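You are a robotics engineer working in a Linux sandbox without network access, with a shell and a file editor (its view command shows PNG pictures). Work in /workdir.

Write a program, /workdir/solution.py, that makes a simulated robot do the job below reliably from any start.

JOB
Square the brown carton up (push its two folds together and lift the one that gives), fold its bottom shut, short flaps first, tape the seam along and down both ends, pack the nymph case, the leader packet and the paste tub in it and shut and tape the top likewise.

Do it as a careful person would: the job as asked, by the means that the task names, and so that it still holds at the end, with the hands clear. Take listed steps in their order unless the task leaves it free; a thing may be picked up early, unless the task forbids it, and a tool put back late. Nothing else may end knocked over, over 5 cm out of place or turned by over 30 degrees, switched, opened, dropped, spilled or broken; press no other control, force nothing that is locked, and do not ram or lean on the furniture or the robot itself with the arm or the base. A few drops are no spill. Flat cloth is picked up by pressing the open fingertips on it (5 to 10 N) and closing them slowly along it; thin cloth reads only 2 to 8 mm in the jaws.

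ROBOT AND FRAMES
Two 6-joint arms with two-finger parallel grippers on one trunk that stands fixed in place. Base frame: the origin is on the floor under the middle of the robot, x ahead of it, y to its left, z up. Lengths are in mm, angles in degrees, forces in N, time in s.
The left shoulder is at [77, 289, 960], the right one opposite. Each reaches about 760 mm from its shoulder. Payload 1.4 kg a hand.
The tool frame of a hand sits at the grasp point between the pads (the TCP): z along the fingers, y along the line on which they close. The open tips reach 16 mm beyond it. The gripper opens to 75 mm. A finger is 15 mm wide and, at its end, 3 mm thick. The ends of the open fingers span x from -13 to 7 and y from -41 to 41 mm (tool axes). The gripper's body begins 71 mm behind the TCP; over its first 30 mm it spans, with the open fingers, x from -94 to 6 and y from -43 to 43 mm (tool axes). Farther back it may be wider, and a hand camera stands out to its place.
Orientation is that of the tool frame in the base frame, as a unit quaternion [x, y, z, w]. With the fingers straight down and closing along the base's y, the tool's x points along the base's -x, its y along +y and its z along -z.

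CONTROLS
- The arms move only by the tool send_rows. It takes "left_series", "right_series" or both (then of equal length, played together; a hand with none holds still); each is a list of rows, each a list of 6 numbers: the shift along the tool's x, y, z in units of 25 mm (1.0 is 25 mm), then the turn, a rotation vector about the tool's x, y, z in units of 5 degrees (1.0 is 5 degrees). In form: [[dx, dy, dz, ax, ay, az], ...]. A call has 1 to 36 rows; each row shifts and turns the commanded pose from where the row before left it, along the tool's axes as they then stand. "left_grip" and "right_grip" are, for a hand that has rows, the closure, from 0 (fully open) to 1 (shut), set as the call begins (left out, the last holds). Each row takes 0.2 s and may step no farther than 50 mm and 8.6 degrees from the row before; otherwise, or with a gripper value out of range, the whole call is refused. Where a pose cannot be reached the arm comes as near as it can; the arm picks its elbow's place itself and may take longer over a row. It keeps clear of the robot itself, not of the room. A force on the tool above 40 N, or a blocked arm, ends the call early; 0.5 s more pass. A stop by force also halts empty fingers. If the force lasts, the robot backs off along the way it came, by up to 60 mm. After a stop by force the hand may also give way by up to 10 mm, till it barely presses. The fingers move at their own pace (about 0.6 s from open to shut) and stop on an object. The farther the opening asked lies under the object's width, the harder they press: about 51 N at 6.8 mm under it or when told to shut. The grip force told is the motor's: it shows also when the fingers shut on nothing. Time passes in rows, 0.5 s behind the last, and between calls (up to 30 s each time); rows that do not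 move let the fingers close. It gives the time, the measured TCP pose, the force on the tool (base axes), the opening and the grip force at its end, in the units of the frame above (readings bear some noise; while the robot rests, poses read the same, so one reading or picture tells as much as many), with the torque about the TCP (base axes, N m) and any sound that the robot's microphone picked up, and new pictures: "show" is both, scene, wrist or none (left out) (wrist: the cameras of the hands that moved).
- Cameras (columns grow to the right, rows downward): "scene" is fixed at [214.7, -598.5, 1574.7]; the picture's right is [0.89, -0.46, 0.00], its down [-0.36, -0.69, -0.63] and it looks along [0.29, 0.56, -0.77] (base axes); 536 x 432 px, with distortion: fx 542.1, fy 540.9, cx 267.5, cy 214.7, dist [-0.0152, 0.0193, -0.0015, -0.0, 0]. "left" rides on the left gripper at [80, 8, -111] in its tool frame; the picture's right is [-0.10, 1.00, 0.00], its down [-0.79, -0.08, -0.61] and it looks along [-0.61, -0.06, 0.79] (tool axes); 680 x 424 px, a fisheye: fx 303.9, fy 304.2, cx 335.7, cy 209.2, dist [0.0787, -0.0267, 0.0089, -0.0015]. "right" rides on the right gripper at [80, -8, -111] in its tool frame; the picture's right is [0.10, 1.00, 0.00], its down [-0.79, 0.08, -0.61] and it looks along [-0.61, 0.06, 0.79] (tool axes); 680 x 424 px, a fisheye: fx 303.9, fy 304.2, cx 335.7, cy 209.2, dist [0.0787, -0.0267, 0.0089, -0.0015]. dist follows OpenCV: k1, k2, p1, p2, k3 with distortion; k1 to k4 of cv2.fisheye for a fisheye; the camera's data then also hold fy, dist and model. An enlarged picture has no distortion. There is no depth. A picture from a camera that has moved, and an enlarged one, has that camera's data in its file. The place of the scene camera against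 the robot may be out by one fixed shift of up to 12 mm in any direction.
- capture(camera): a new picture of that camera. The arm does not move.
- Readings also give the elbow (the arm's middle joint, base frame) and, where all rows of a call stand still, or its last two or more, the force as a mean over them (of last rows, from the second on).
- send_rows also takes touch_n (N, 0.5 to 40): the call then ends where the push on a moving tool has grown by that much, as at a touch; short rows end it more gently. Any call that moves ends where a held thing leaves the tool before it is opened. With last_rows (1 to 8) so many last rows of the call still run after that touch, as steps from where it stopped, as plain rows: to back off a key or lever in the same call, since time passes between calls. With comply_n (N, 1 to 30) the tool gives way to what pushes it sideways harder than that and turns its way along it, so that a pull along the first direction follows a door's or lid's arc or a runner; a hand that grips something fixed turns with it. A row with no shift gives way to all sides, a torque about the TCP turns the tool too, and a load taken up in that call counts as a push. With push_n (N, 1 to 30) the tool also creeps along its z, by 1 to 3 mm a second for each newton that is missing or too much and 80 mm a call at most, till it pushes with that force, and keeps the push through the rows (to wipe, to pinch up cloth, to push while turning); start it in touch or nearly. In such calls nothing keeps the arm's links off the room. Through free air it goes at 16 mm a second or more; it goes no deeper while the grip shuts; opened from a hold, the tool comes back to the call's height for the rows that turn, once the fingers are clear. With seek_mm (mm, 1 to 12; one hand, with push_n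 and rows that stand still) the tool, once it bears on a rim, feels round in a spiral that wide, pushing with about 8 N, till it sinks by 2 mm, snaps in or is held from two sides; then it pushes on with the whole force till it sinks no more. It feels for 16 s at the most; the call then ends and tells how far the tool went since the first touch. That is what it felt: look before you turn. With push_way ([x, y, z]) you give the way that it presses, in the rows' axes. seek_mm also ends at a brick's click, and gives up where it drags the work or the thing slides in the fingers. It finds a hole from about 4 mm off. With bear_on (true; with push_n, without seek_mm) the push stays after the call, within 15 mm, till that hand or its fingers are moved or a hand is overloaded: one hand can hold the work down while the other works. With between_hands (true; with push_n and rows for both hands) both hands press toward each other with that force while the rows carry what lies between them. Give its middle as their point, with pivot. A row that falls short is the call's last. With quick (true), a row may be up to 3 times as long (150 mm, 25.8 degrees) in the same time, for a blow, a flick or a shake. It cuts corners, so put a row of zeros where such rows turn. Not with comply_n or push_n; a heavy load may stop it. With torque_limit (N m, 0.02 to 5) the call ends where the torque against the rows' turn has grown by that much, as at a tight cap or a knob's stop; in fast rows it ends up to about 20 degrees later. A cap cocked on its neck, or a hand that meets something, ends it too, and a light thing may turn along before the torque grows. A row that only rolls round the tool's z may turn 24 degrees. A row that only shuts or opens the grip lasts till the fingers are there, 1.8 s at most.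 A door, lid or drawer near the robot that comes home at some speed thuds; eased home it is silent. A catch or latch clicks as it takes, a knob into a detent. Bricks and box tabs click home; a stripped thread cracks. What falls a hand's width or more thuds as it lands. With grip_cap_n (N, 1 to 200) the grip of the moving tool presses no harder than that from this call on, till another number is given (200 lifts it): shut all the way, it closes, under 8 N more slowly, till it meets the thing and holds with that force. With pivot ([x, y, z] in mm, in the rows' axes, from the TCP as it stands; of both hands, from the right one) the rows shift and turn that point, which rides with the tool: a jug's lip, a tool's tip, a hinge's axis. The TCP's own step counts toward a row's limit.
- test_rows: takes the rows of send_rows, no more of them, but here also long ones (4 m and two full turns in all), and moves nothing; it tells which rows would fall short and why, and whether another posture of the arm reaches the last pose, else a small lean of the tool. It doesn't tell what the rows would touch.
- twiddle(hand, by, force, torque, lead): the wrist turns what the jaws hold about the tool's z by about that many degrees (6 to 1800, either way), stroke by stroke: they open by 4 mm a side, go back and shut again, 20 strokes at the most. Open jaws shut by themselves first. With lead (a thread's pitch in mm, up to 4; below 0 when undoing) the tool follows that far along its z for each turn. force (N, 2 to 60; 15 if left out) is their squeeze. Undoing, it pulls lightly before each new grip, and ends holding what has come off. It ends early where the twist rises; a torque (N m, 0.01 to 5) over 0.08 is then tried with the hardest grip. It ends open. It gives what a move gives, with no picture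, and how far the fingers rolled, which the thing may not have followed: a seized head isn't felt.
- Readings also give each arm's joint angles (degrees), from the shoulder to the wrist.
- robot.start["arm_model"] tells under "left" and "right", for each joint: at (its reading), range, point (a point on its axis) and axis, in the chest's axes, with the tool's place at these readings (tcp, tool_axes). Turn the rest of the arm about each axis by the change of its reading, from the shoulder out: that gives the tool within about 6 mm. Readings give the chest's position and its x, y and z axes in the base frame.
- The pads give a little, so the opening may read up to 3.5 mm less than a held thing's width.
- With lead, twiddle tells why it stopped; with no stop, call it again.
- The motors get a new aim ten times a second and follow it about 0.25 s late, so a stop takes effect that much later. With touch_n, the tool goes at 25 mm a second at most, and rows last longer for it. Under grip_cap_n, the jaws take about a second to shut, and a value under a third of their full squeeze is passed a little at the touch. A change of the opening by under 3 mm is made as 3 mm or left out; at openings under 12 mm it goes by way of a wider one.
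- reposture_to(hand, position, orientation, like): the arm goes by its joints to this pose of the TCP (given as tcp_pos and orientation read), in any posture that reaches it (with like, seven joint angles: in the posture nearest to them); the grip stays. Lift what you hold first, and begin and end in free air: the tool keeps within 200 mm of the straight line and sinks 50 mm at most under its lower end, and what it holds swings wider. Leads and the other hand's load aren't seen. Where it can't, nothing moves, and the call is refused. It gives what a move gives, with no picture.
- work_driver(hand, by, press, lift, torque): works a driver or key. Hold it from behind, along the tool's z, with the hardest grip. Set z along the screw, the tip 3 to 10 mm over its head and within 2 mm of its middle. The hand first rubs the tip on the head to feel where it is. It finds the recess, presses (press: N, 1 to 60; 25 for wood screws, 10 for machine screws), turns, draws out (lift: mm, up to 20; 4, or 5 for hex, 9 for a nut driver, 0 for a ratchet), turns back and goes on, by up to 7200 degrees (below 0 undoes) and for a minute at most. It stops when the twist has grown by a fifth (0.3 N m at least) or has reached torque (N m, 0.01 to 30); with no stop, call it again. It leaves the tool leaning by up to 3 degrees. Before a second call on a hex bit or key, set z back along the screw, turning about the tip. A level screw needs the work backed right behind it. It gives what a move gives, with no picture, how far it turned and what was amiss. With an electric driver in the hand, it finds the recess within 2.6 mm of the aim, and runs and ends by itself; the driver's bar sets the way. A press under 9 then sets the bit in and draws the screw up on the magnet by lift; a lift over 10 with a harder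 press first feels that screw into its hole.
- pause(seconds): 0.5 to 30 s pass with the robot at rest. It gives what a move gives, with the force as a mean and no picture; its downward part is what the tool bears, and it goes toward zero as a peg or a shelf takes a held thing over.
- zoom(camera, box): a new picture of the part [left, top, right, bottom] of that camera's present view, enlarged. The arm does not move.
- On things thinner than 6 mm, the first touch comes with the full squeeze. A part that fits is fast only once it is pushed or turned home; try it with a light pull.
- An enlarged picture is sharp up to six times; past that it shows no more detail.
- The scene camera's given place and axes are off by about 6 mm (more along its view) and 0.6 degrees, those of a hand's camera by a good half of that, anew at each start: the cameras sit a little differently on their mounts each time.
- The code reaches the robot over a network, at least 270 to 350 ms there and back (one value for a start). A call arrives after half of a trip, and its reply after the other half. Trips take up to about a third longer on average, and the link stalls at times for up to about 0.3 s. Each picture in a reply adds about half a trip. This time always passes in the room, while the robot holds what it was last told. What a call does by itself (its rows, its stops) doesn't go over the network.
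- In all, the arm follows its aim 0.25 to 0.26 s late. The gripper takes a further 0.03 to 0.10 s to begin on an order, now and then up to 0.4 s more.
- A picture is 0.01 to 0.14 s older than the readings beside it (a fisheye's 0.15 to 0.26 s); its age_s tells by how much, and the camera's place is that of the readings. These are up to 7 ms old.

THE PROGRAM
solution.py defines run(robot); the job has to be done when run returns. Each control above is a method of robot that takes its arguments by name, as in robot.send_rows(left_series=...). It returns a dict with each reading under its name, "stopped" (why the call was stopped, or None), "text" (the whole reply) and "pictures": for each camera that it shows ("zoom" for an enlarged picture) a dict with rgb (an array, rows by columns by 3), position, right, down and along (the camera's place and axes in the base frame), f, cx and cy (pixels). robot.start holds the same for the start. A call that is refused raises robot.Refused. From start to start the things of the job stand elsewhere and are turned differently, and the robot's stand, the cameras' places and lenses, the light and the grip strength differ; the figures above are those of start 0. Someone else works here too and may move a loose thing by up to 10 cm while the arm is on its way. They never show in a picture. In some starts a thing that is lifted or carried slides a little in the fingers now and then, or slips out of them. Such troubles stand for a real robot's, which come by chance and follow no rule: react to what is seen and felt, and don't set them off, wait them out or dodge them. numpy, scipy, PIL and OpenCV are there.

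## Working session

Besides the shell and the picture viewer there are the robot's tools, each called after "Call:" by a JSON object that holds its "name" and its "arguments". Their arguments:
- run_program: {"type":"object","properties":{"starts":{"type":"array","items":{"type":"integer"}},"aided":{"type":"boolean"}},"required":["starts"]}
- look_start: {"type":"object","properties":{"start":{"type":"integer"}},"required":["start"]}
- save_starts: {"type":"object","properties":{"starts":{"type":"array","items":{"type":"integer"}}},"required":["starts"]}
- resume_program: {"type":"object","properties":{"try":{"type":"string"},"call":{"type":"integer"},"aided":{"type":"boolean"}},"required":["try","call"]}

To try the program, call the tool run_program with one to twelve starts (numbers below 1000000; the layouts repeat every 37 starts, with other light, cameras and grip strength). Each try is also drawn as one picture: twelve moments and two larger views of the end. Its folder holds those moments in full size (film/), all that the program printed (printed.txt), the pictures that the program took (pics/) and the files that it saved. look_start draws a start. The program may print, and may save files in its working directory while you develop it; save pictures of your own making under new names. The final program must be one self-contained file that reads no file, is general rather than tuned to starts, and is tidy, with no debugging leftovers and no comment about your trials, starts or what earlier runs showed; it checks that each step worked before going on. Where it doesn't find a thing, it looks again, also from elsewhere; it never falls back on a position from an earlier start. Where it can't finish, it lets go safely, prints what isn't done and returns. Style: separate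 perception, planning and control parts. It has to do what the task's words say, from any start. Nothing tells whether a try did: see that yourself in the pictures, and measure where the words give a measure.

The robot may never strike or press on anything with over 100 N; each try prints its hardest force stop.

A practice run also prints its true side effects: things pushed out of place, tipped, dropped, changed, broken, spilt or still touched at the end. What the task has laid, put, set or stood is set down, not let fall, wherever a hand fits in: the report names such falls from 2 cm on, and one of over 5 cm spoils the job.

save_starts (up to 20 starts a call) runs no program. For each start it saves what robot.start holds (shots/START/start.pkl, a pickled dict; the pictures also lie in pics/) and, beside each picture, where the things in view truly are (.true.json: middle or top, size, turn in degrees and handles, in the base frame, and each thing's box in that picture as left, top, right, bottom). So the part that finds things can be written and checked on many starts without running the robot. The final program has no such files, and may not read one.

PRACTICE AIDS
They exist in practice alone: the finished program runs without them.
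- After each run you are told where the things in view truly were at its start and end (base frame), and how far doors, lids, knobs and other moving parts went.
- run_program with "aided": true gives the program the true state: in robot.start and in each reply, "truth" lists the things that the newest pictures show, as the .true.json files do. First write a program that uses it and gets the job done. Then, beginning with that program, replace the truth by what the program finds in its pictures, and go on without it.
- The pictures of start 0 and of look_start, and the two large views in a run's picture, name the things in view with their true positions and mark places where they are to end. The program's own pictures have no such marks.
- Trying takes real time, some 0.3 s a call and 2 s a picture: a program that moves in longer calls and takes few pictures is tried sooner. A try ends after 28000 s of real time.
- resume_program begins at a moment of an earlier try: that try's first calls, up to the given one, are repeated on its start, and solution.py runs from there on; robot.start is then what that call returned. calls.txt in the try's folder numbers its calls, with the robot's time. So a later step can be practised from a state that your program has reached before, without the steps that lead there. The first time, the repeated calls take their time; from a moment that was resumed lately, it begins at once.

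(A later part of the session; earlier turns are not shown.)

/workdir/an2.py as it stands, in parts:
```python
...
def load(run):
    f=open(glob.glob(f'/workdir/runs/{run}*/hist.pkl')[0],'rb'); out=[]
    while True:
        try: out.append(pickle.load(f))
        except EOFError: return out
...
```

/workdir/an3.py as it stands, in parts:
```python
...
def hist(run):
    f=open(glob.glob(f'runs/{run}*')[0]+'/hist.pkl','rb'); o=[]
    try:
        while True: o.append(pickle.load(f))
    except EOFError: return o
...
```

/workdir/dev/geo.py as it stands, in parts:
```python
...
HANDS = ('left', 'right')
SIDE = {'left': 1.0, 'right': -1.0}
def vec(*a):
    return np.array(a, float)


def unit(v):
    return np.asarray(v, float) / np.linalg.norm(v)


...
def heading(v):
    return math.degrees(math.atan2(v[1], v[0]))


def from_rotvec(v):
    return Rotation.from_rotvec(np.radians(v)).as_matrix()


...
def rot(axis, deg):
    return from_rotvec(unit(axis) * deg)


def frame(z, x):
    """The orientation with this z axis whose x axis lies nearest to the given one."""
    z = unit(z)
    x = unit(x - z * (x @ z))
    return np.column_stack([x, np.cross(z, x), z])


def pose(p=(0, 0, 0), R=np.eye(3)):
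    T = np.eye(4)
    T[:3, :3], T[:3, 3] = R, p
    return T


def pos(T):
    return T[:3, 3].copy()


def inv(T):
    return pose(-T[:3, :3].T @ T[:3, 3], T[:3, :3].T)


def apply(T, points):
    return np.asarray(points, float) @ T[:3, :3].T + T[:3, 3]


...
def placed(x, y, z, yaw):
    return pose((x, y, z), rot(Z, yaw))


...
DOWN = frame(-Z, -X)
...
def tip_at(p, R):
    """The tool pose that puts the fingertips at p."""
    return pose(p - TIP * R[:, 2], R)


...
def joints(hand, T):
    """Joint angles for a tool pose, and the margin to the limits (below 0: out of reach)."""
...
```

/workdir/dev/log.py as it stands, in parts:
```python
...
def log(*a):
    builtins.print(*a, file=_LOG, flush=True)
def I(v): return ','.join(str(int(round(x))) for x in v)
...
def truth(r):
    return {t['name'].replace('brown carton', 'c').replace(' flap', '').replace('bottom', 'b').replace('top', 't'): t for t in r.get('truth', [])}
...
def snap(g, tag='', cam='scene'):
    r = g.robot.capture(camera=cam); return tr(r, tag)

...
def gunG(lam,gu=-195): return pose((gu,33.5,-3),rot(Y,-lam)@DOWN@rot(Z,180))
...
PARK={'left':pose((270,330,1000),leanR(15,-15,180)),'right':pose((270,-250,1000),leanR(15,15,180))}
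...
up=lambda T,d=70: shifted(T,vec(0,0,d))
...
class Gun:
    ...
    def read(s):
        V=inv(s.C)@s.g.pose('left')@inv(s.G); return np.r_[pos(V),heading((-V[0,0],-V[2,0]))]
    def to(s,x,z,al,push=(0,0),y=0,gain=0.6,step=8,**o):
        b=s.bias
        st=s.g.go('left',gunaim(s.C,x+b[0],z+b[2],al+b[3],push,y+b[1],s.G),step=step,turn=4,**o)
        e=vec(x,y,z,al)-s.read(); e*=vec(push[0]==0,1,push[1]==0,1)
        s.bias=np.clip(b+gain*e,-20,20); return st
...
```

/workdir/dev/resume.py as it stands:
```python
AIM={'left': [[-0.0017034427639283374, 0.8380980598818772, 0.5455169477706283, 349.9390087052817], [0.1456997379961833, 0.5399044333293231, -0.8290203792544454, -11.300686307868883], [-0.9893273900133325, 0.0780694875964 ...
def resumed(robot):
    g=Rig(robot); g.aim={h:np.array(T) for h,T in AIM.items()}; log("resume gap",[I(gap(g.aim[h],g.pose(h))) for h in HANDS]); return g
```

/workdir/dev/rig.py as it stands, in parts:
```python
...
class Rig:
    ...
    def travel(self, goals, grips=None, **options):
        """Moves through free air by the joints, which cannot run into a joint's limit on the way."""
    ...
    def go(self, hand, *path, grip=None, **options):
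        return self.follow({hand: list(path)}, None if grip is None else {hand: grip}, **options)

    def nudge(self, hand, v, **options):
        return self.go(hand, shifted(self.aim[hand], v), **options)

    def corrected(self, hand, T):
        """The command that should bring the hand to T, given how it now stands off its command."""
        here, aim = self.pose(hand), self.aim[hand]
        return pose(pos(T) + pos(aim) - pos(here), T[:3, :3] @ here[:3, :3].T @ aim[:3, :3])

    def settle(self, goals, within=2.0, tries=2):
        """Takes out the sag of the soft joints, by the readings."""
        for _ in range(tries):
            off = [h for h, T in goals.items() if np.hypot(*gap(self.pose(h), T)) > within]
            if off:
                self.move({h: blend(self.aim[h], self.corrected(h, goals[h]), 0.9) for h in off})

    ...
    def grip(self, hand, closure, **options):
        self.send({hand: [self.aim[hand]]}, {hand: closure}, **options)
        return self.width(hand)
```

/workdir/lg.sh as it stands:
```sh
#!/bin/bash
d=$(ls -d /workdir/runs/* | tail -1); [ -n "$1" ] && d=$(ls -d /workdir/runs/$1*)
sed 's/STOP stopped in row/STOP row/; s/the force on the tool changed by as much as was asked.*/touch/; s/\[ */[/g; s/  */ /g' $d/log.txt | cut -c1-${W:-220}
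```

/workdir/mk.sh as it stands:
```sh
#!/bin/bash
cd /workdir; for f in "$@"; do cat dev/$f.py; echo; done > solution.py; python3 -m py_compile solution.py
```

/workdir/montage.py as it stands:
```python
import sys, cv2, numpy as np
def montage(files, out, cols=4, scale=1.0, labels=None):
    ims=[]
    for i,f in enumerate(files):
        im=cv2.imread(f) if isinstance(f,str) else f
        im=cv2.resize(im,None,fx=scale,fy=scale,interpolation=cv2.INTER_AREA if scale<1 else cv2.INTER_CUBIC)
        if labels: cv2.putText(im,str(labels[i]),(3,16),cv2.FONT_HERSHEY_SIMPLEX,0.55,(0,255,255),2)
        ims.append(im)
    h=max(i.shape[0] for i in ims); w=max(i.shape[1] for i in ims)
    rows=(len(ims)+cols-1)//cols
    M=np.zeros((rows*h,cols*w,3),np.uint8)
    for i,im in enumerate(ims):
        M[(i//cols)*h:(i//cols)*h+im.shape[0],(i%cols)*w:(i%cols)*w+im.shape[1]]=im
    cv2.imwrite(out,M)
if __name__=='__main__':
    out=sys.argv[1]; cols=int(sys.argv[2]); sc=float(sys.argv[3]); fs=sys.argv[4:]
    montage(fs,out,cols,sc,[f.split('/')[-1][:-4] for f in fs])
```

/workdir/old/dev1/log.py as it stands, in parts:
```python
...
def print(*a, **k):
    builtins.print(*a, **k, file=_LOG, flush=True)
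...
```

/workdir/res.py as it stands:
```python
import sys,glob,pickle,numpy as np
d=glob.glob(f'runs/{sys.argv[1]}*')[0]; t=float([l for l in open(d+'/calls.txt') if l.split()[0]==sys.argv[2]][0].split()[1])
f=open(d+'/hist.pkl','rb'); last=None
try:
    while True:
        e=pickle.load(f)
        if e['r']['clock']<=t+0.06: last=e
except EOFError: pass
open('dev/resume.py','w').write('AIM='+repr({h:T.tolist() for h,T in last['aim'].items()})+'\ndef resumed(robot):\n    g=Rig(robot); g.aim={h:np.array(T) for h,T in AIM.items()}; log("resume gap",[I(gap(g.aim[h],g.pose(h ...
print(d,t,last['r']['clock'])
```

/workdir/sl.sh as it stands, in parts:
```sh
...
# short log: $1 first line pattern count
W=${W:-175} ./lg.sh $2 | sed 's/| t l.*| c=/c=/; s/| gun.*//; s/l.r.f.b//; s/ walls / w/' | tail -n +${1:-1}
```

View /workdir/view/m.png

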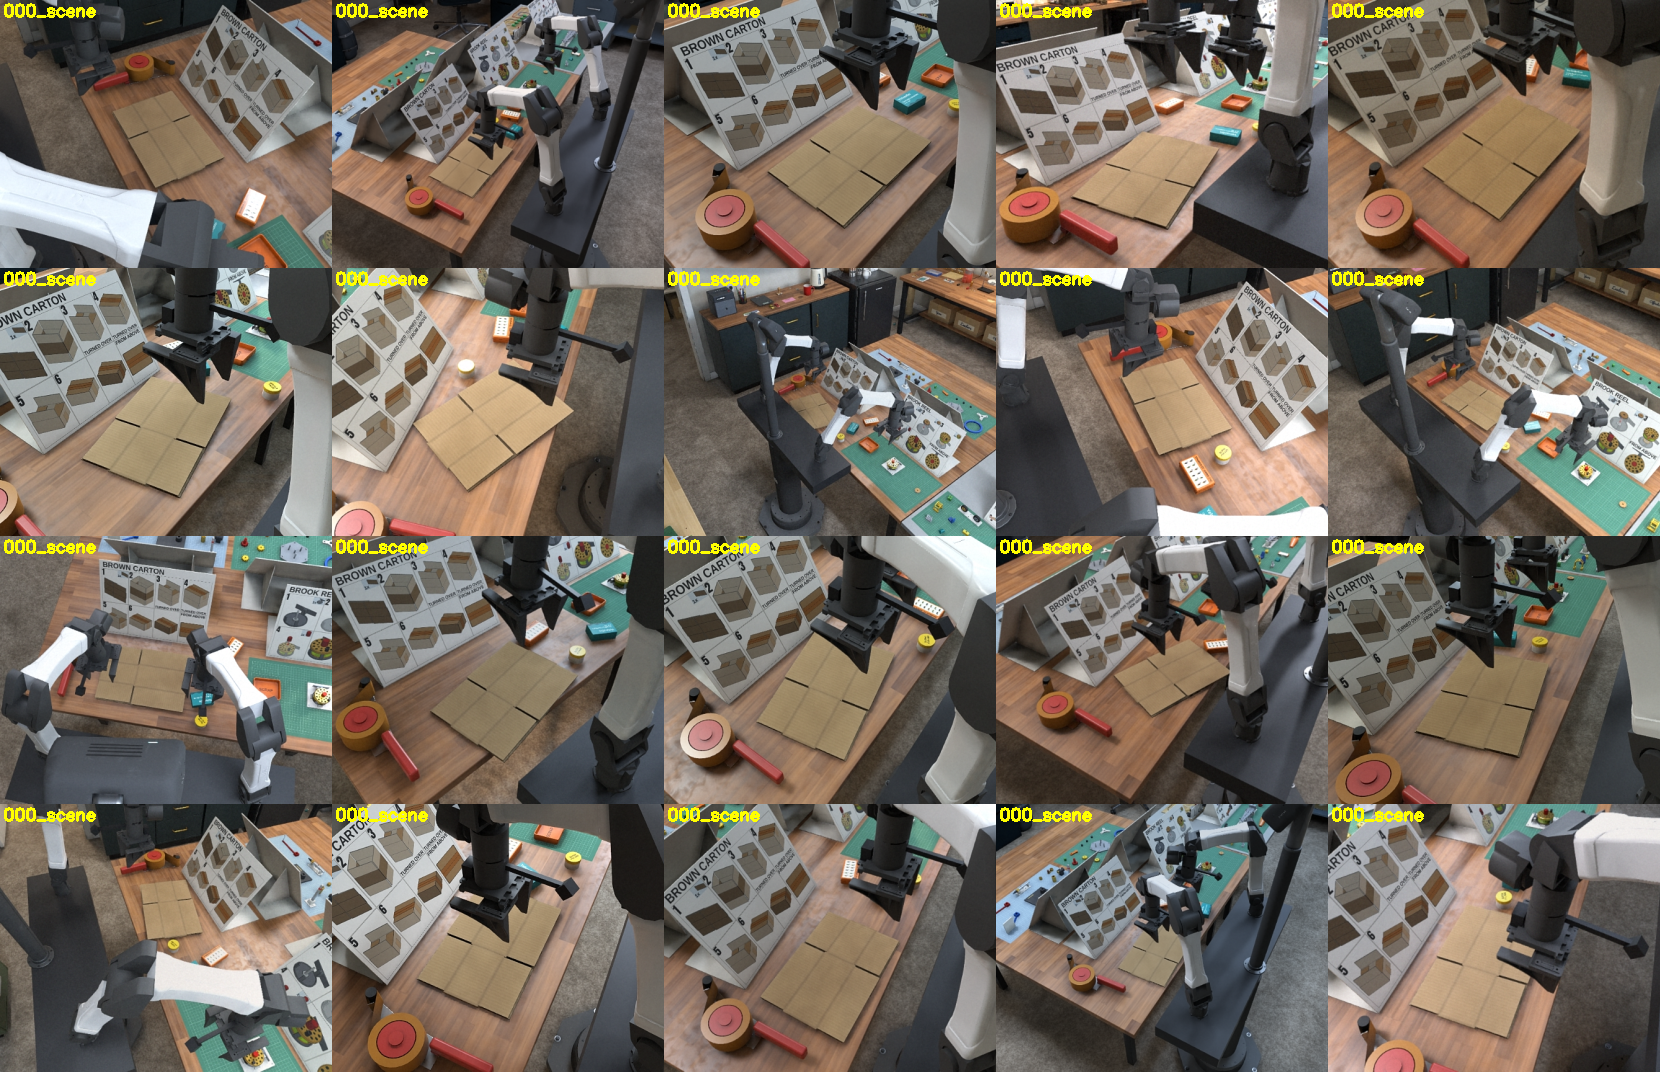

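```bash
cd /workdir; W=200 ./lg.sh 043 | cut -c1-200 | sed 's/| t l.*| c=/c=/; s/l.r.f.b//'; python3 - <<'E'
import pickle,numpy as np
f=open('/workdir/runs/043_start20/hist.pkl','rb'); e=pickle.load(f); print(e['r']['text'][:1500])
E
```

```text
resume gap ['11,1', '5,1']
 T walls 91/91/89 | b  92/94/90/90 c=366,89,845 y-143 t90 | gun=336,-17,1042 y27 t91
 roller -25,-1,61 al 95 read -19,15,59,94 bias 0,0,0,0
#1 t428 l 367,29,1098 d7,4,10 r-1,-4,0 F0,0,4 w22 m41 heard: rip
 T 8 walls 91/91/89 | b  92/94/90/90 c=366,90,845 y-143 t90 | gun=349,10,1048 y-66 t94
 roller -19,-8,61 al 89 read -15,8,56,88 bias -3,0,0,0
#2 t430 l 372,39,1098 d6,3,10 r-1,-4,0 F1,-2,3 w22 m41 
 T 14 walls 91/91/89 | b  92/94/90/90 c=365,90,845 y-143 t90 | gun=353,20,1048 y-75 t95
 roller -13,-2,60 al 88 read -8,13,57,87 bias -1,1,0,1
#3 t432 l 380,53,1098 d6,3,11 r-2,-3,0 F0,0,2 w22 m41 
 T 19 walls 91/91/89 | b  92/94/90/90 c=365,90,845 y-143 t90 | gun=361,33,1049 y-77 t95
 roller 0,2,61 al 87 read 5,19,56,87 bias 2,1,0,2
#4 t433 l 389,66,1098 d7,3,11 r-2,-3,0 F-1,-1,3 w22 m41 
 T 24 walls 91/91/89 | b  92/94/90/90 c=365,90,845 y-143 t90 | gun=370,46,1048 y-73 t95
 roller 18,8,61 al 88 read 21,24,56,87 bias 4,1,0,2
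#5 t435 l 397,78,1097 d6,2,11 r-2,-3,0 F-3,0,3 w22 m42 
 T 29 walls 91/91/89 | b  92/94/90/90 c=365,90,845 y-143 t90 | gun=379,59,1047 y-62 t95
 roller 35,13,60 al 89 read 38,29,56,88 bias 5,1,0,2
#6 t437 l 406,92,1097 d6,3,11 r-1,-4,0 F-2,-1,3 w22 m43 
 T 34 walls 91/91/89 | b  92/94/90/90 c=365,90,845 y-143 t90 | gun=389,74,1047 y-57 t95
 roller 52,19,60 al 89 read 56,34,56,88 bias 5,1,0,2
#7 t439 l 416,106,1097 d7,3,11 r-1,-4,0 F-2,-1,2 w22 m43 
 T 40 walls 91/91/89 | b  92/94/90/90 c=365,90,845 y-143 t89 | gun=399,88,1047 y-50 t95
 roller 70,25,61 al 90 read 72,40,56,88 bias 4,1,0,2
#8 t440 l 412,108,1131 d3,6,-15 r1,1,0 F1,0,-5 w22 m50 
 T up walls 91/91/89 | b  92/94/90/90 c=368,86,846 y-143 t90 | gun=386,94,1074 y-165 t88
 roller 53,53,84 al 86 read 59,60,90,85 bias 4,1,0,2
#9 t442 l 358,171,1195 d9,8,-12 r0,2,2 F0,0,-6 w22 m38 heard: snap
 T up walls 91/91/89 | b  92/94/90/90 c=368,86,846 y-143 t90 | gun=331,156,1139 y-156 t89
 roller 44,136,149 al 85 read 51,142,153,84 bias 4,1,0,2
clock: 428.3
left_tcp_pos: [367.2, 28.6, 1097.5]
left_orientation: [0.317, 0.663, -0.316, 0.6]
left_force: [0.5, -0.2, 4.4]
left_moment: [0.36, -0.15, 0.09]
left_gripper_width: 21.8
left_grip_force: 55.9
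left_joint angles: [33.5, -19.4, 0.0, 134.1, -19.9, 70.2, 0.5]
left_elbow: [4.1, 336.8, 1209.1]
right_tcp_pos: [326.8, -250.1, 1003.6]
right_orientation: [0.004, 0.984, 0.13, 0.124]
right_force: [1.5, -0.3, 1.4]
right_moment: [0.05, 0.06, -0.02]
right_gripper_width: 0.0
right_grip_force: 43.0
right_joint angles: [1.2, -4.8, 0.0, 104.4, 65.4, 75.6, 3.6]
right_elbow: [57.9, -299.9, 1223.1]
left joints allow a turn about the tool's z of: [120.0, -110.0]
chest position: [0.1, -0.1, 960.1]
chest axes: [[1.0, 0.0, 0.0001], [0.0, 1.0, 0.0], [-0.0001, 0.0, 1.0]]
heard: rip
stops so far: 1, the hardest at 50 N
```

```bash
cd /workdir; W=200 ./lg.sh 040 | sed 's/| t l.*| c=/c=/; s/l.r.f.b//' | cut -c1-150; ls runs/040*/pics runs/043*/pics | grep png | tr '\n' ' '
```

```text
resume gap ['12,1', '30,7']
[0.2 2.5 -5.9 4.1 -3.5 -5. ]
#1 t419 r 406,95,933 d2,0,5 r1,0,0 F-2,-3,0 w0 m25 heard: rip
#2 t421 r 468,14,942 d4,-2,4 r0,-1,-1 F-5,-2,-1 w0 m10 
#3 t425 r 326,-249,1004 d-4,1,4 r0,1,-1 F2,1,1 w0 m24 
 T let go walls 91/91/89 | b  92/94/90/90 c=366,89,845 y-143 t90 | gun=336,-17,1042 y27 t91
 roller -26,-12,60 read -20,5,58 al 95 w [0.06, 1.0, -0.02]
#4 t429 l 439,64,1102 d3,6,-8 r0,0,0 F-3,1,0 w22 m49 heard: rip, rip
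 T walls 91/91/89 | b  92/94/90/90 c=366,88,846 y-143 t90 | gun=412,43,1053 y-135 t92
 roller 33,-9,59 read 38,6,58 al 80 w [0.04, 1.0, -0.03]
#5 t434 l 556,153,1072 d-2,0,0 r-3,5,0 F-3,-1,6 w22 m27 heard: rip, rip
 T walls 91/91/89 | b  92/94/90/90 c=365,90,845 y-143 t89 | gun=509,116,1045 y-141 t94
 roller 74,-9,60 read 84,7,59 al 49 w [0.03, 1.0, -0.05]
#6 t437 r 399,-36,963 d-1,-5,4 r-1,0,-1 F-3,-1,-1 w0 m30 
#7 t439 r 390,-42,907 d-7,4,15 r2,2,0 F1,-2,16 w0 m39 
 T held walls 91/91/89 | b  92/94/90/90 c=362,94,844 y-143 t89 | gun=508,118,1044 y-141 t94
 roller 75,-6,58 read 84,8,58 al 49 w [0.04, 1.0, -0.05]
#8 t442 l 597,188,1046 d-7,-1,-4 r-4,9,-1 F-4,-1,6 w22 m22 heard: rip
 T walls 91/91/89 | b  92/94/90/90 c=362,95,844 y-143 t89 | gun=544,148,1030 y-144 t92
 roller 93,0,59 read 107,15,58 al 36 w [0.03, 1.0, -0.03]
#9 t445 l 604,196,1029 d4,4,-11 r0,1,1 F0,0,-1 w22 m17 
 T walls 91/91/89 | b  92/94/90/90 c=362,95,844 y-143 t89 | gun=551,156,1018 y-146 t91
 roller 89,7,59 read 100,25,61 al 29 w [0.05, 1.0, -0.01]
#10 t447 l 600,194,1010 d-1,3,-7 r-2,6,0 F0,2,4 w22 m17 heard: rip
 T walls 91/91/89 | b  92/94/90/90 c=362,95,844 y-143 t89 | gun=545,156,1006 y-147 t90
 roller 74,16,57 read 84,31,59 al 24 w [0.07, 1.0, 0.01]
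#11 t449 l 598,193,988 d-4,2,-3 r-5,12,0 F1,1,8 w22 m17 
 T walls 91/91/89 | b  92/94/90/90 c=362,95,844 y-143 t89 | gun=542,155,992 y-147 t89
 roller 57,19,59 read 71,34,57 al 16 w [0.07, 1.0, 0.04]
302_zoom.png 307_left.png 308_zoom.png 310_left.png 311_zoom.png 313_left.png 314_zoom.png 317_left.png 319_left.png 320_zoom.png 322_left.png 323_zoom.png 325_left.png 328_left.png 329_zoom.png 309_zoom.png 310_left.png 312_left.png 314_left.png 316_left.png 318_left.png 320_left.png 322_left.png 324_left.png 327_left.png 329_left.png 330_zoom.png 
```

```bash
cd /workdir; python3 res.py 040 260; cat > dev/x.py <<'E'
def run(robot):
    g=resumed(robot); h='right'
    C=placed(409,32,845,37)
    n=Gun(g,C,gunG(5)); n.look()
    P=C@tip_at(vec(120,-60,110),leanR(20,25,150))
    log(joints(h,P)); g.travel({h:P})
    def look(tag):
        n.look(tag); snap(g,'',h)
    def lane(x0,x1,y):
        n.to(x0,68,88,(0,0),y); n.to(x0,66,88,(0,0),y); n.to(x0,59,88,(0,-7),y); n.look('down')
        for x in np.linspace(x0,x1,4)[1:]: n.to(x,59,88,(0,-7),y)
        look(y)
    lane(-22,12,20)
    lane(12,45,-10)
    lane(45,78,30)
E
./mk.sh geo log rig resume x; python3 - <<'E'
exec(open('/workdir/dev/geo.py').read()); 
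def leanR(lx,ly,xaz): return from_rotvec(vec(ly,-lx,0))@rot(Z,xaz-180)@DOWN
C=placed(409,32,845,37)
print(joints('right',C@tip_at(vec(120,-60,110),leanR(20,25,150))))
E
```

```text
runs/040_start20 425.7 425.0
(array([26.84148964, 67.6067845 , 13.76078511, 82.01968128, 62.23154418,
       23.97509511]), -71.73696000188045)
```

```bash
cd /workdir; python3 - <<'E'
import json,numpy as np
exec(open('/workdir/dev/geo.py').read())
import pickle
s=pickle.load(open('shots/20/start.pkl','rb'))
for h in HANDS:
    p=s['pictures'][h]; T=pose(s[h+'_tcp_pos'],Rotation.from_quat(s[h+'_orientation']).as_matrix())
    K=pose(p['position'],np.column_stack([p['right'],p['down'],p['along']]))
    print(h,np.round(inv(T)@K,3).tolist(),{k:v for k,v in p.items() if k not in('rgb','position','right','down','along')})
for i in (1,2,3,4,5):
    s=pickle.load(open(f'shots/{i}/start.pkl','rb')); h='left'
    p=s['pictures'][h]; T=pose(s[h+'_tcp_pos'],Rotation.from_quat(s[h+'_orientation']).as_matrix())
    K=pose(p['position'],np.column_stack([p['right'],p['down'],p['along']]))
    print(np.round((inv(T)@K)[:3,2:].T,3).tolist(),p['f'],p['cx'],p['cy'],p['dist'])
E
cat >> dev/log.py <<'E'
MOUNT={h:pose((80,8*SIDE[h],-111),frame(vec(-0.61,-0.06*SIDE[h],0.79),vec(-0.10*SIDE[h],1,0))) for h in HANDS}
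def look_from(h,eye,target,rolls=range(0,360,10)):
    d=unit(vec(*target)-eye); R=frame(d,X if abs(d[0])<0.9 else Y)
    Ts=[pose(eye,rot(d,a)@R)@inv(MOUNT[h]) for a in rolls]
    return max(Ts,key=lambda T:joints(h,T)[1])
E
cat > /tmp/t.py <<'E'
exec(open('/workdir/dev/geo.py').read()); import os; os.chdir('/tmp'); exec(open('/workdir/dev/log.py').read())
C=placed(409,32,845,37)
for eye in ((0,-200,200),(60,-180,200),(-60,-200,200),(100,-150,220)):
    T=look_from('right',apply(C,eye),apply(C,(20,0,60))); print(eye,apply(inv(C),pos(T)),joints('right',T))
E
python3 /tmp/t.py
```

```text
left [[-0.097, -0.787, -0.609, 80.31], [0.995, -0.077, -0.059, 7.674], [-0.0, -0.612, 0.791, -110.914], [0.0, 0.0, 0.0, 1.0]] {'f': 303.9, 'cx': 335.7, 'cy': 209.2, 'fy': 304.2, 'dist': array([ 0.0787, -0.0267,  0.0089, -0.0015]), 'model': 'fisheye', 'age_s': 0.253}
right [[0.097, -0.789, -0.607, 79.981], [0.995, 0.077, 0.06, -7.628], [-0.001, -0.61, 0.793, -110.827], [0.0, 0.0, 0.0, 1.0]] {'f': 303.9, 'cx': 335.7, 'cy': 209.2, 'fy': 304.2, 'dist': array([ 0.0787, -0.0267,  0.0089, -0.0015]), 'model': 'fisheye', 'age_s': 0.181}
[[-0.608, -0.06, 0.791], [80.578, 7.874, -111.132]] 303.9 335.7 209.2 [ 0.0787 -0.0267  0.0089 -0.0015]
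[[-0.609, -0.06, 0.791], [80.385, 8.374, -110.729]] 303.9 335.7 209.2 [ 0.0787 -0.0267  0.0089 -0.0015]
[[-0.609, -0.059, 0.791], [79.973, 7.422, -111.099]] 303.9 335.7 209.2 [ 0.0787 -0.0267  0.0089 -0.0015]
[[-0.608, -0.06, 0.791], [81.232, 8.224, -110.636]] 303.9 335.7 209.2 [ 0.0787 -0.0267  0.0089 -0.0015]
[[-0.608, -0.059, 0.792], [80.269, 7.714, -111.492]] 303.9 335.7 209.2 [ 0.0787 -0.0267  0.0089 -0.0015]
(0, -200, 200) [ 12.4 -90.7 118.2] (array([ 31.5,  37.4,  59.3,  70. ,  71.3, -96.5]), np.float64(17.984901026529002))
(60, -180, 200) [ 38.6 -75.6 113.8] (array([  32.2,   45.8,   46.3,   78.3,   69.2, -117.5]), np.float64(0.5181460101701418))
(-60, -200, 200) [-16.  -96.2 122.1] (array([ 31.6,  19.8,  88.1,  46.7,  74.2, -86.4]), np.float64(31.64304746104129))
(100, -150, 220) [ 55.9 -63.7 123.1] (array([  34.2,   61.7,   13.8,   97.6,   73. , -132.2]), np.float64(-14.191440308065893))
```

```bash
cd /workdir; sed -i "s/P=C@tip_at(vec(120,-60,110),leanR(20,25,150))/P=look_from(h,apply(C,(-20,-260,170)),apply(C,(20,0,60)))/" dev/x.py; ./mk.sh geo log rig resume x
```

```text
(no output)
```

Call:
{"name": "resume_program", "arguments": {"try": "040_start20", "call": 260, "aided": true}}

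```text
start 20: the program ran to its end; ended at 461 s after 29 calls; force stops 0; side effects: swap gun is still touched; picture: runs/044_start20/film.png
truly, at the start (base frame, mm): brown carton middle [435.0, 180.0, 732.0], turned -90.0 degrees; nymph case middle [571.0, -183.0, 743.0], turned -118.0 degrees; brown carton inside top [395.0, 180.0, 803.0], turned -90.0 degrees; leader packet middle [448.0, -245.0, 744.0], turned -86.0 degrees; paste tub middle [355.0, -228.0, 746.0], turned 38.0 degrees; spool nut middle [460.0, -555.0, 775.0], turned -90.0 degrees; reel spool middle [460.0, -555.0, 759.0], turned -130.0 degrees; reel frame middle [466.0, -555.0, 754.0], turned -90.0 degrees; scrap tray middle [460.0, -355.0, 741.0], turned -87.0 degrees; brown carton front bottom flap middle [354.0, 180.0, 732.0], turned to 0.0 degrees (shut 90.0, open 0.0); brown carton left bottom flap middle [358.0, 210.0, 738.0], turned to 0.0 degrees (shut 90.0, open 0.0); brown carton back bottom flap middle [354.0, 40.0, 741.0], turned to 0.0 degrees (shut 90.0, open 0.0); brown carton right bottom flap middle [358.0, 10.0, 734.0], turned to -0.0 degrees (shut 90.0, open 0.0); brown carton left wall middle [435.0, 210.0, 738.0], turned to 2.0 degrees (shut 90.0, open 0.0); brown carton back wall middle [435.0, 40.0, 741.0], turned to 178.0 degrees (shut 90.0, open 0.0); brown carton right wall middle [435.0, 10.0, 734.0], turned to 2.0 degrees (shut 90.0, open 0.0)
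truly, at the end (base frame, mm): brown carton middle [367.0, 88.0, 846.0], turned -143.0 degrees; nymph case middle [571.0, -183.0, 743.0], turned -118.0 degrees; brown carton inside top [410.0, 31.0, 886.0], turned -143.0 degrees; leader packet middle [448.0, -245.0, 744.0], turned -86.0 degrees; paste tub middle [355.0, -228.0, 746.0], turned 38.0 degrees; red tape gun middle [414.0, 66.0, 1048.0], turned -69.0 degrees; brown carton back bottom flap middle [434.0, 3.0, 892.0], turned to 89.5 degrees (shut 90.0, open 0.0); brown carton back wall middle [456.0, -25.0, 846.0], turned to 89.1 degrees (shut 90.0, open 0.0); brown carton right bottom flap middle [358.0, -8.0, 886.0], turned to 93.7 degrees (shut 90.0, open 0.0); brown carton left bottom flap middle [465.0, 71.0, 887.0], turned to 92.2 degrees (shut 90.0, open 0.0); brown carton front bottom flap middle [389.0, 60.0, 891.0], turned to 90.4 degrees (shut 90.0, open 0.0); brown carton right wall middle [330.0, -30.0, 846.0], turned to 90.9 degrees (shut 90.0, open 0.0); brown carton back top flap middle [456.0, -25.0, 765.0], turned to 1.0 degrees (shut 90.0, open 0.0); brown carton left wall middle [493.0, 93.0, 846.0], turned to 90.9 degrees (shut 90.0, open 0.0); brown carton right top flap middle [330.0, -30.0, 769.0], turned to -0.0 degrees (shut 90.0, open 0.0); brown carton left top flap middle [492.0, 92.0, 769.0], turned to 1.1 degrees (shut 90.0, open 0.0)
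truly, parts that move: brown carton front bottom flap turns from 90 (shut) to 0 (open) degrees: 0 at the start, 0 to 90.5 on the way, 90.4 at the end; brown carton left bottom flap turns from 90 (shut) to 0 (open) degrees: 0 at the start, 0 to 92.3 on the way, 92.2 at the end; brown carton back bottom flap turns from 90 (shut) to 0 (open) degrees: 0 at the start, 0 to 89.6 on the way, 89.5 at the end; brown carton right bottom flap turns from 90 (shut) to 0 (open) degrees: -0 at the start, -0 to 93.7 on the way, 93.7 at the end; brown carton left wall turns from 90 (shut) to 0 (open) degrees: 2 at the start, 2 to 90.9 on the way, 90.9 at the end; brown carton back wall turns from 90 (shut) to 0 (open) degrees: 178 at the start, 89.1 to 178 on the way, 89.1 at the end; brown carton right wall turns from 90 (shut) to 0 (open) degrees: 2 at the start, 2 to 90.9 on the way, 90.9 at the end; brown carton right top flap turns from 90 (shut) to 0 (open) degrees: -0 at the start, -0 to -0 on the way, -0 at the end
```

```bash
cd /workdir; W=200 ./lg.sh | grep -v ' T ' | cut -c1-120; python3 montage.py view/m.png 2 1.0 runs/044*/pics/*_right.png
```

```text
resume gap ['11,1', '5,1']
 roller -25,-1,61 al 95 read -19,15,59,94 bias 0,0,0,0
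(array([21.4, 39.7, 57.4, 74.1, 58.4, -100.3]), np.float64(13.855953395819569))
#1 t430 r 493,-82,962 d1,-5,3 r-1,0,-2 F-4,0,-2 w0 m14 
#2 t432 l 364,22,1106 d1,8,-30 r4,4,0 F2,-1,-2 w22 m44 
#3 t433 l 360,17,1106 d-1,8,-30 r4,4,-1 F2,0,-3 w22 m44 
#4 t435 l 359,17,1098 d4,4,8 r-1,-3,-1 F0,1,4 w22 m42 
 roller -27,4,61 al 89 read -24,21,57,88 bias -2,-3,2,1
#5 t437 l 368,22,1098 d5,3,9 r-2,-3,0 F-1,0,2 w22 m43 
#6 t438 l 377,30,1099 d5,2,9 r-2,-3,0 F-1,0,4 w22 m43 heard: rip
#7 t440 l 387,37,1099 d5,2,10 r-2,-2,0 F-1,0,1 w22 m44 heard: rip
 roller 4,5,60 al 88 read 9,20,57,87 bias 6,0,2,2
#8 t443 l 404,15,1108 d-2,7,-29 r2,5,0 F-2,2,-5 w22 m51 
#9 t444 l 405,15,1107 d-2,8,-28 r3,5,0 F-2,2,-5 w22 m51 
#10 t446 l 406,14,1098 d7,5,10 r0,-4,0 F0,1,5 w22 m49 
 roller 12,-25,61 al 90 read 17,-10,58,89 bias -2,-2,2,1
#11 t447 l 413,19,1099 d6,3,10 r-1,-4,0 F-2,0,4 w22 m50 
#12 t449 l 422,26,1099 d6,3,10 r-1,-3,0 F-2,0,3 w22 m50 
#13 t450 l 430,33,1099 d6,3,11 r-2,-3,0 F-2,0,4 w22 m51 
 roller 36,-26,61 al 88 read 42,-11,58,87 bias 3,0,2,2
#14 t453 l 409,68,1112 d2,7,-23 r1,5,0 F2,-2,-2 w22 m47 heard: rip
#15 t454 l 407,67,1107 d1,6,-24 r2,5,0 F3,0,-4 w22 m46 
#16 t456 l 406,68,1098 d8,5,10 r0,-4,0 F-1,1,6 w22 m44 
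 roller 43,16,60 al 89 read 47,33,57,88 bias -4,-1,0,1
#17 t458 l 415,71,1098 d7,4,10 r-1,-4,0 F-2,1,2 w22 m45 
#18 t459 l 422,77,1098 d6,3,11 r-1,-4,0 F-3,0,2 w22 m46 
#19 t460 l 432,85,1098 d6,3,11 r-1,-3,0 F-2,1,4 w22 m47 
 roller 72,14,61 al 89 read 74,30,56,87 bias 3,0,0,2
```

View /workdir/view/m.png

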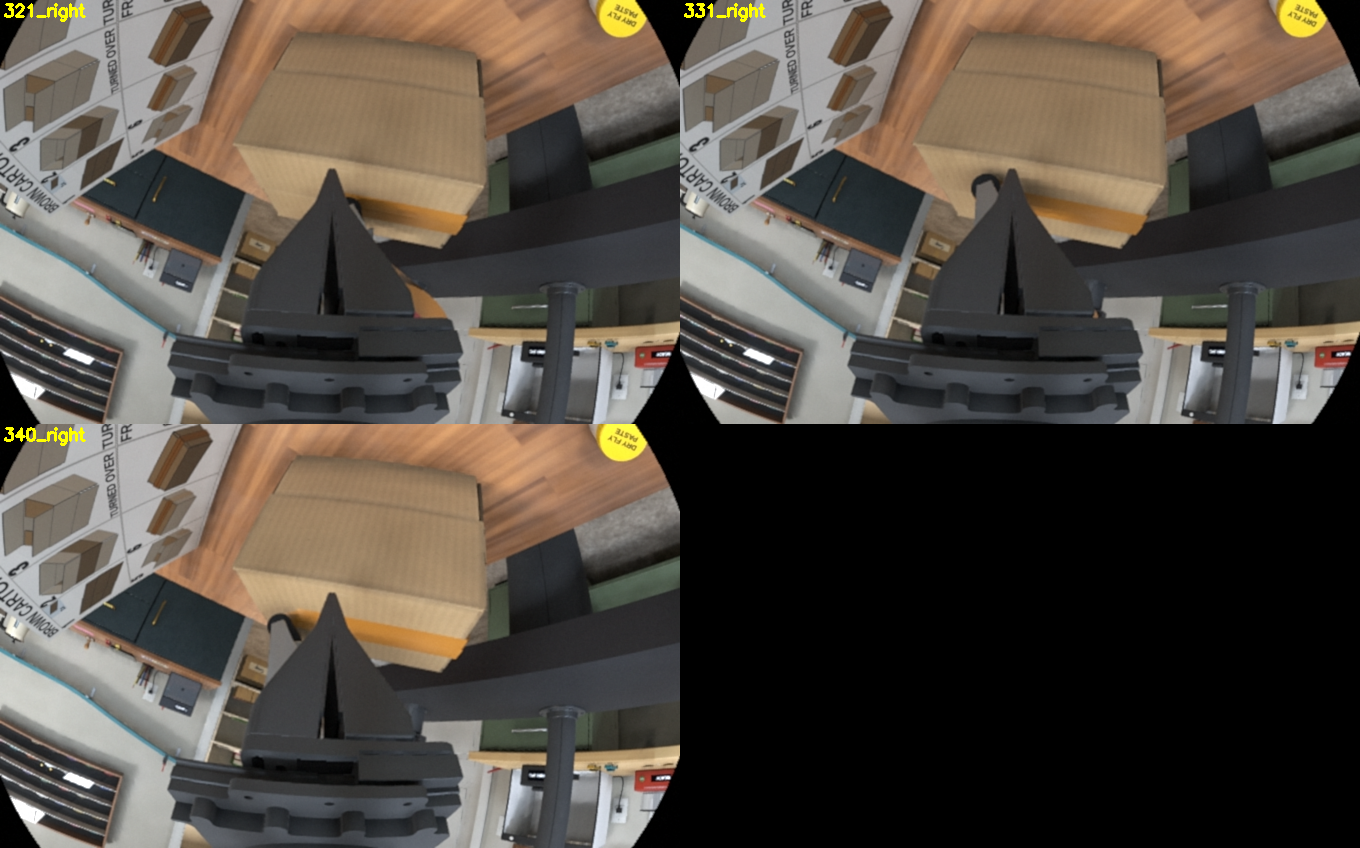

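```bash
cd /workdir; python3 - <<'E'
import cv2,glob,numpy as np
fs=sorted(glob.glob('runs/044*/pics/*_right.png'))
ims=[cv2.resize(cv2.imread(f)[130:270,220:500],None,fx=3,fy=3,interpolation=cv2.INTER_CUBIC)[::-1,::-1] for f in fs]
z=cv2.imread(glob.glob('runs/043*/pics/330_zoom.png')[0]); z=cv2.resize(z,(840,420)) 
cv2.imwrite('view/m.png',np.vstack([np.hstack(ims[:2]),np.hstack([ims[2],z])]))
E
```

```text
(no output)
```

View /workdir/view/m.png

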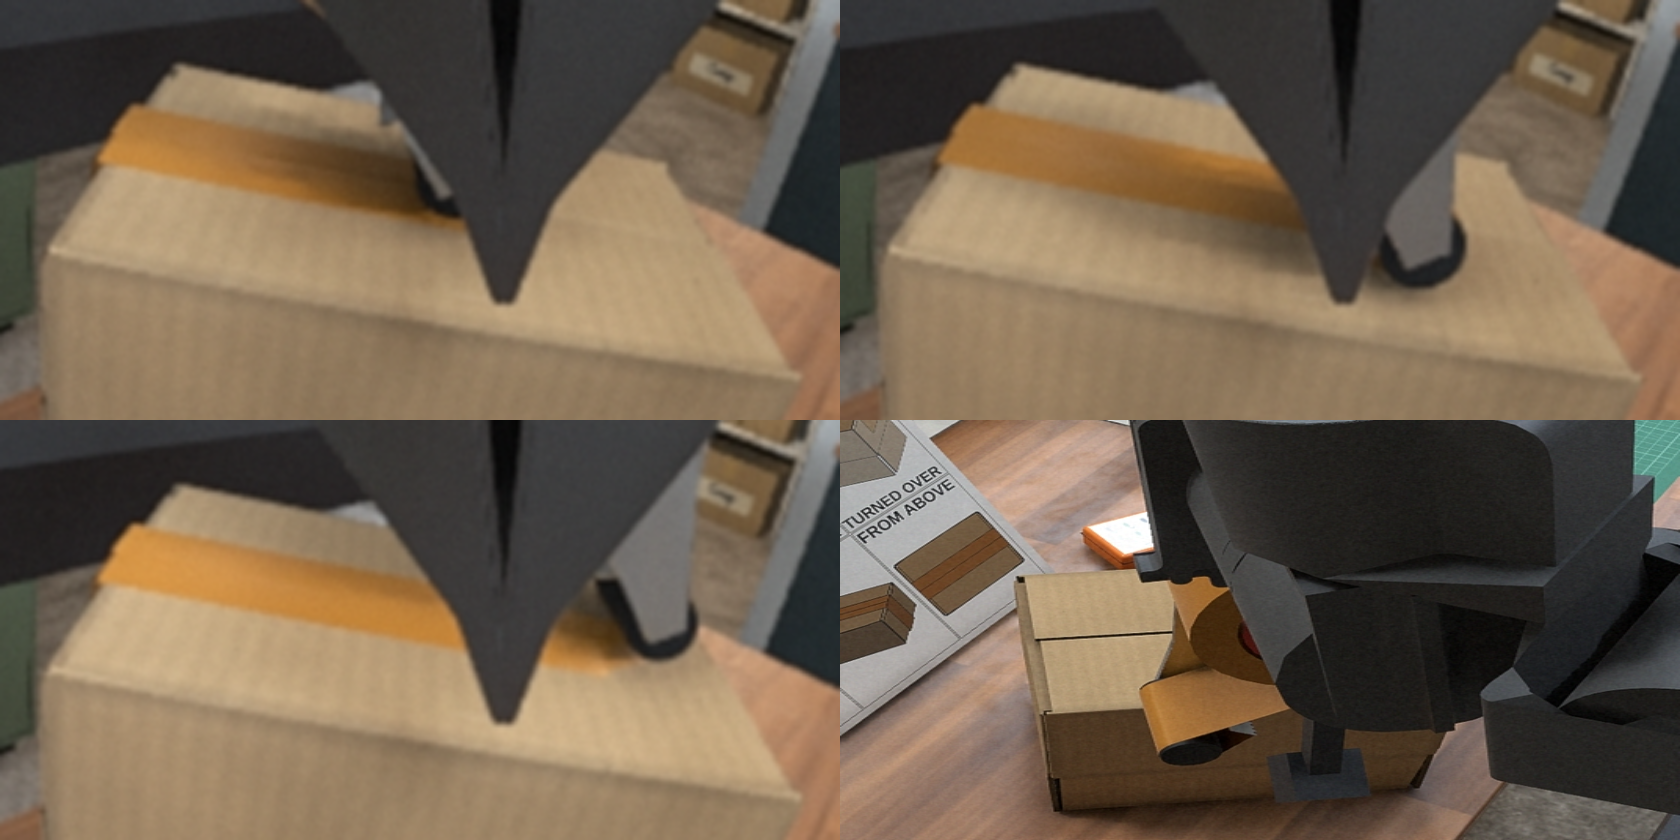

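```bash
cd /workdir
python3 montage.py view/m.png 2 1.0 $(ls runs/037*/pics/*_right.png | tail -2) $(ls runs/036*/pics/*_right.png | tail -2)
```

```text
(no output)
```

View /workdir/view/m.png

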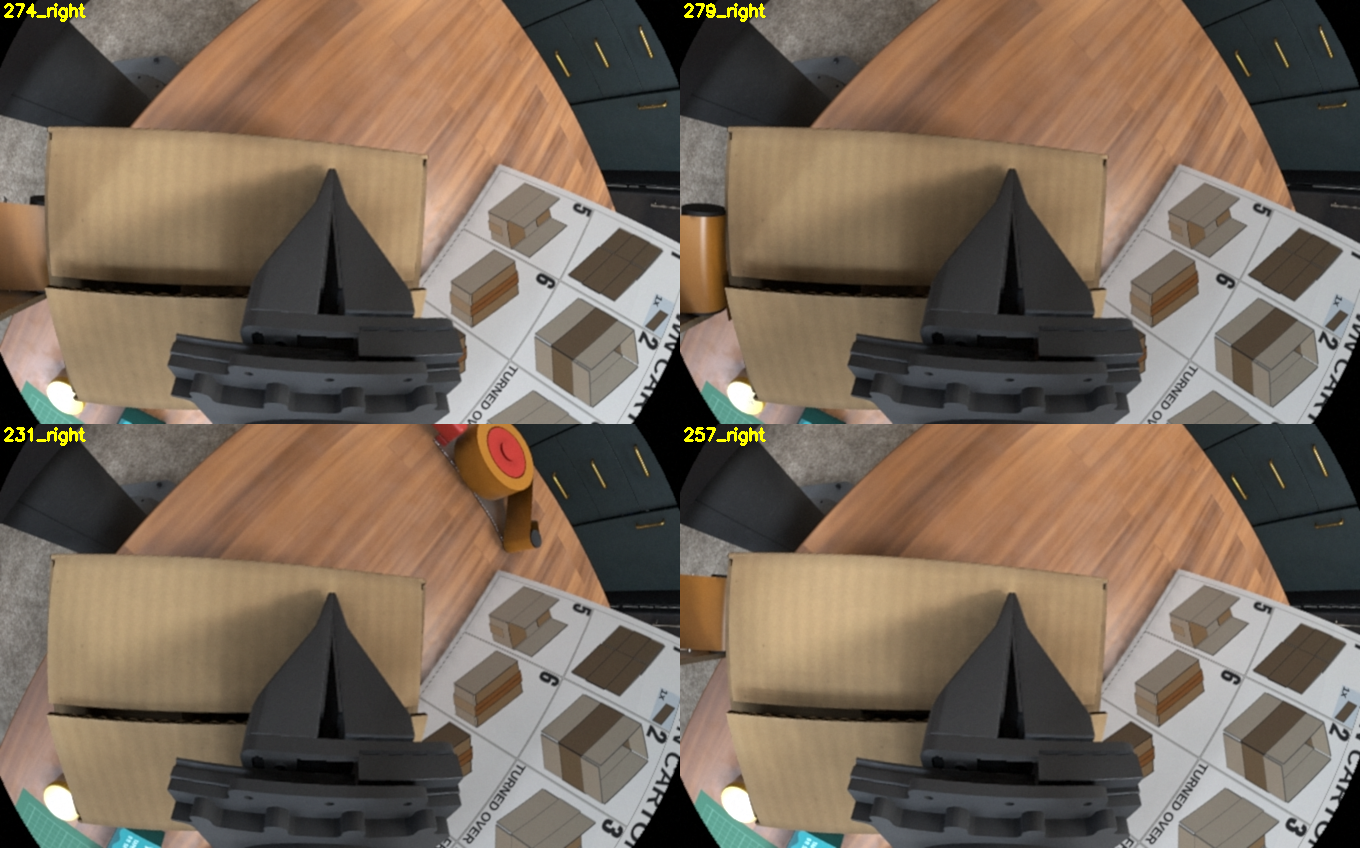

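```bash
cd /workdir; cat >> dev/log.py <<'E'
def carton_true(g,tag='',cams=('scene','left','right')):
    T={}
    loc={'c':(0,72,0),'c back wall':(0,-72,0),'c left wall':(102,0,0),'c right wall':(-102,0,0)}
    for cam in cams:
        T.update(truth(g.robot.capture(camera=cam)))
        ks=[k for k in loc if k in T]
        if len(ks)>=3: break
    else: log('  no carton',list(T)); return None
    A=np.array([loc[k] for k in ks],float); B=np.array([T[k]['centre'] for k in ks])
    R=Rotation.align_vectors(B-B.mean(0),A-A.mean(0))[0].as_matrix()
    K=pose(B.mean(0)-R@A.mean(0),R)
    f=lambda n: (f"{T[n]['now']:.0f}" if n in T else '-')
    log('  K',tag,I(pos(K)),'ydir',round(heading(R[:,1])),'ytilt',round(math.degrees(math.asin(R[2,1]))),'roll',round(heading((R[2,2],-R[2,0]))),'w',f('c left wall'),' '.join(e+' '+'/'.join(f(f'c {w} {e}') for w in ('left','right','front','back')) for e in 'bt'))
    return K
E
cat > dev/x.py <<'E'
def run(robot):
    g=resumed(robot)
    C=placed(400,38,845,40); cx,cy=C[:3,0],C[:3,1]
    g.nudge('left',cx*25+Z*15,step=10); g.nudge('left',Z*100,step=25)
    g.nudge('right',Z*60,step=20); g.travel({'right':PARK['right']})
    about=pose((-130,50,0)); U=placed(454,415,759,0)@pose((141.5,-50.5,0))@about@pose(R=rot(Z,-62))@inv(about)
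    G=gunG(5)
    g.travel({'left':up(U@G,270)},step=25,turn=6); g.go('left',up(U@G,50),step=25); g.settle({'left':up(U@G,50)})
    snap(g,'over','left')
    g.go('left',g.corrected('left',up(U@G,-3)),step=10); g.grip('left',0.2); g.nudge('left',Z*90); snap(g,'put','left')
    g.travel({'left':PARK['left']})
    K=carton_true(g,'taped'); C=placed(*pos(K),heading(K[:3,0]))
    for h,eye,at in (('right',(-290,-60,120),(-100,0,30)),('left',(230,130,160),(100,0,40))):
        T=look_from(h,apply(C,eye),apply(C,at)); log(joints(h,T))
        if joints(h,T)[1]>0: g.travel({h:T},{h:0}); snap(g,'',h); g.travel({h:PARK[h]})
E
python3 - <<'E'
exec(open('/workdir/dev/geo.py').read()); import os; os.chdir('/tmp'); exec(open('/workdir/dev/log.py').read())
C=placed(400,38,845,40)
for h,eye,at in (('right',(-290,-60,120),(-100,0,30)),('left',(230,130,160),(100,0,40))):
    T=look_from(h,apply(C,eye),apply(C,at)); print(pos(T),apply(inv(C),pos(T)),joints(h,T))
about=pose((-130,50,0)); U=placed(454,415,759,0)@pose((141.5,-50.5,0))@about@pose(R=rot(Z,-62))@inv(about)
for d in (0,50,270): print(joints('left',up(U@gunG(5),d)))
E
tail -1 runs/041*/calls.txt
```

```text
[280.3 -88.8 905.3] [-173.2  -20.3   60.3] (array([ 25.3,   4.2, 124.2,  34.1,  54.9,   1.9]), np.float64(50.78826575507006))
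[484.  173.4 926.5] [151.4  49.7  81.5] (array([ 15.5,  25.9,  85.2,  54.3,  72.4, -83.5]), np.float64(33.665807886659536))
(array([-32.9,  43.6,  99.4,  37.4,  85. ,  85.1]), np.float64(32.94246468201774))
(array([-32.9,  37.3,  97. ,  46.1,  85. ,  85.1]), np.float64(32.94246468201774))
(array([-32.9,  31.2,  55. ,  94.2,  85. ,  85.1]), np.float64(-6.215064215476559))
297 465.6 s zoom
```

```bash
cd /workdir; sed -i 's/up(U@G,270)/up(U@G,195)/' dev/x.py; python3 res.py 041 297; ./mk.sh geo log rig resume x
```

```text
runs/041_start20 465.6 464.9
```

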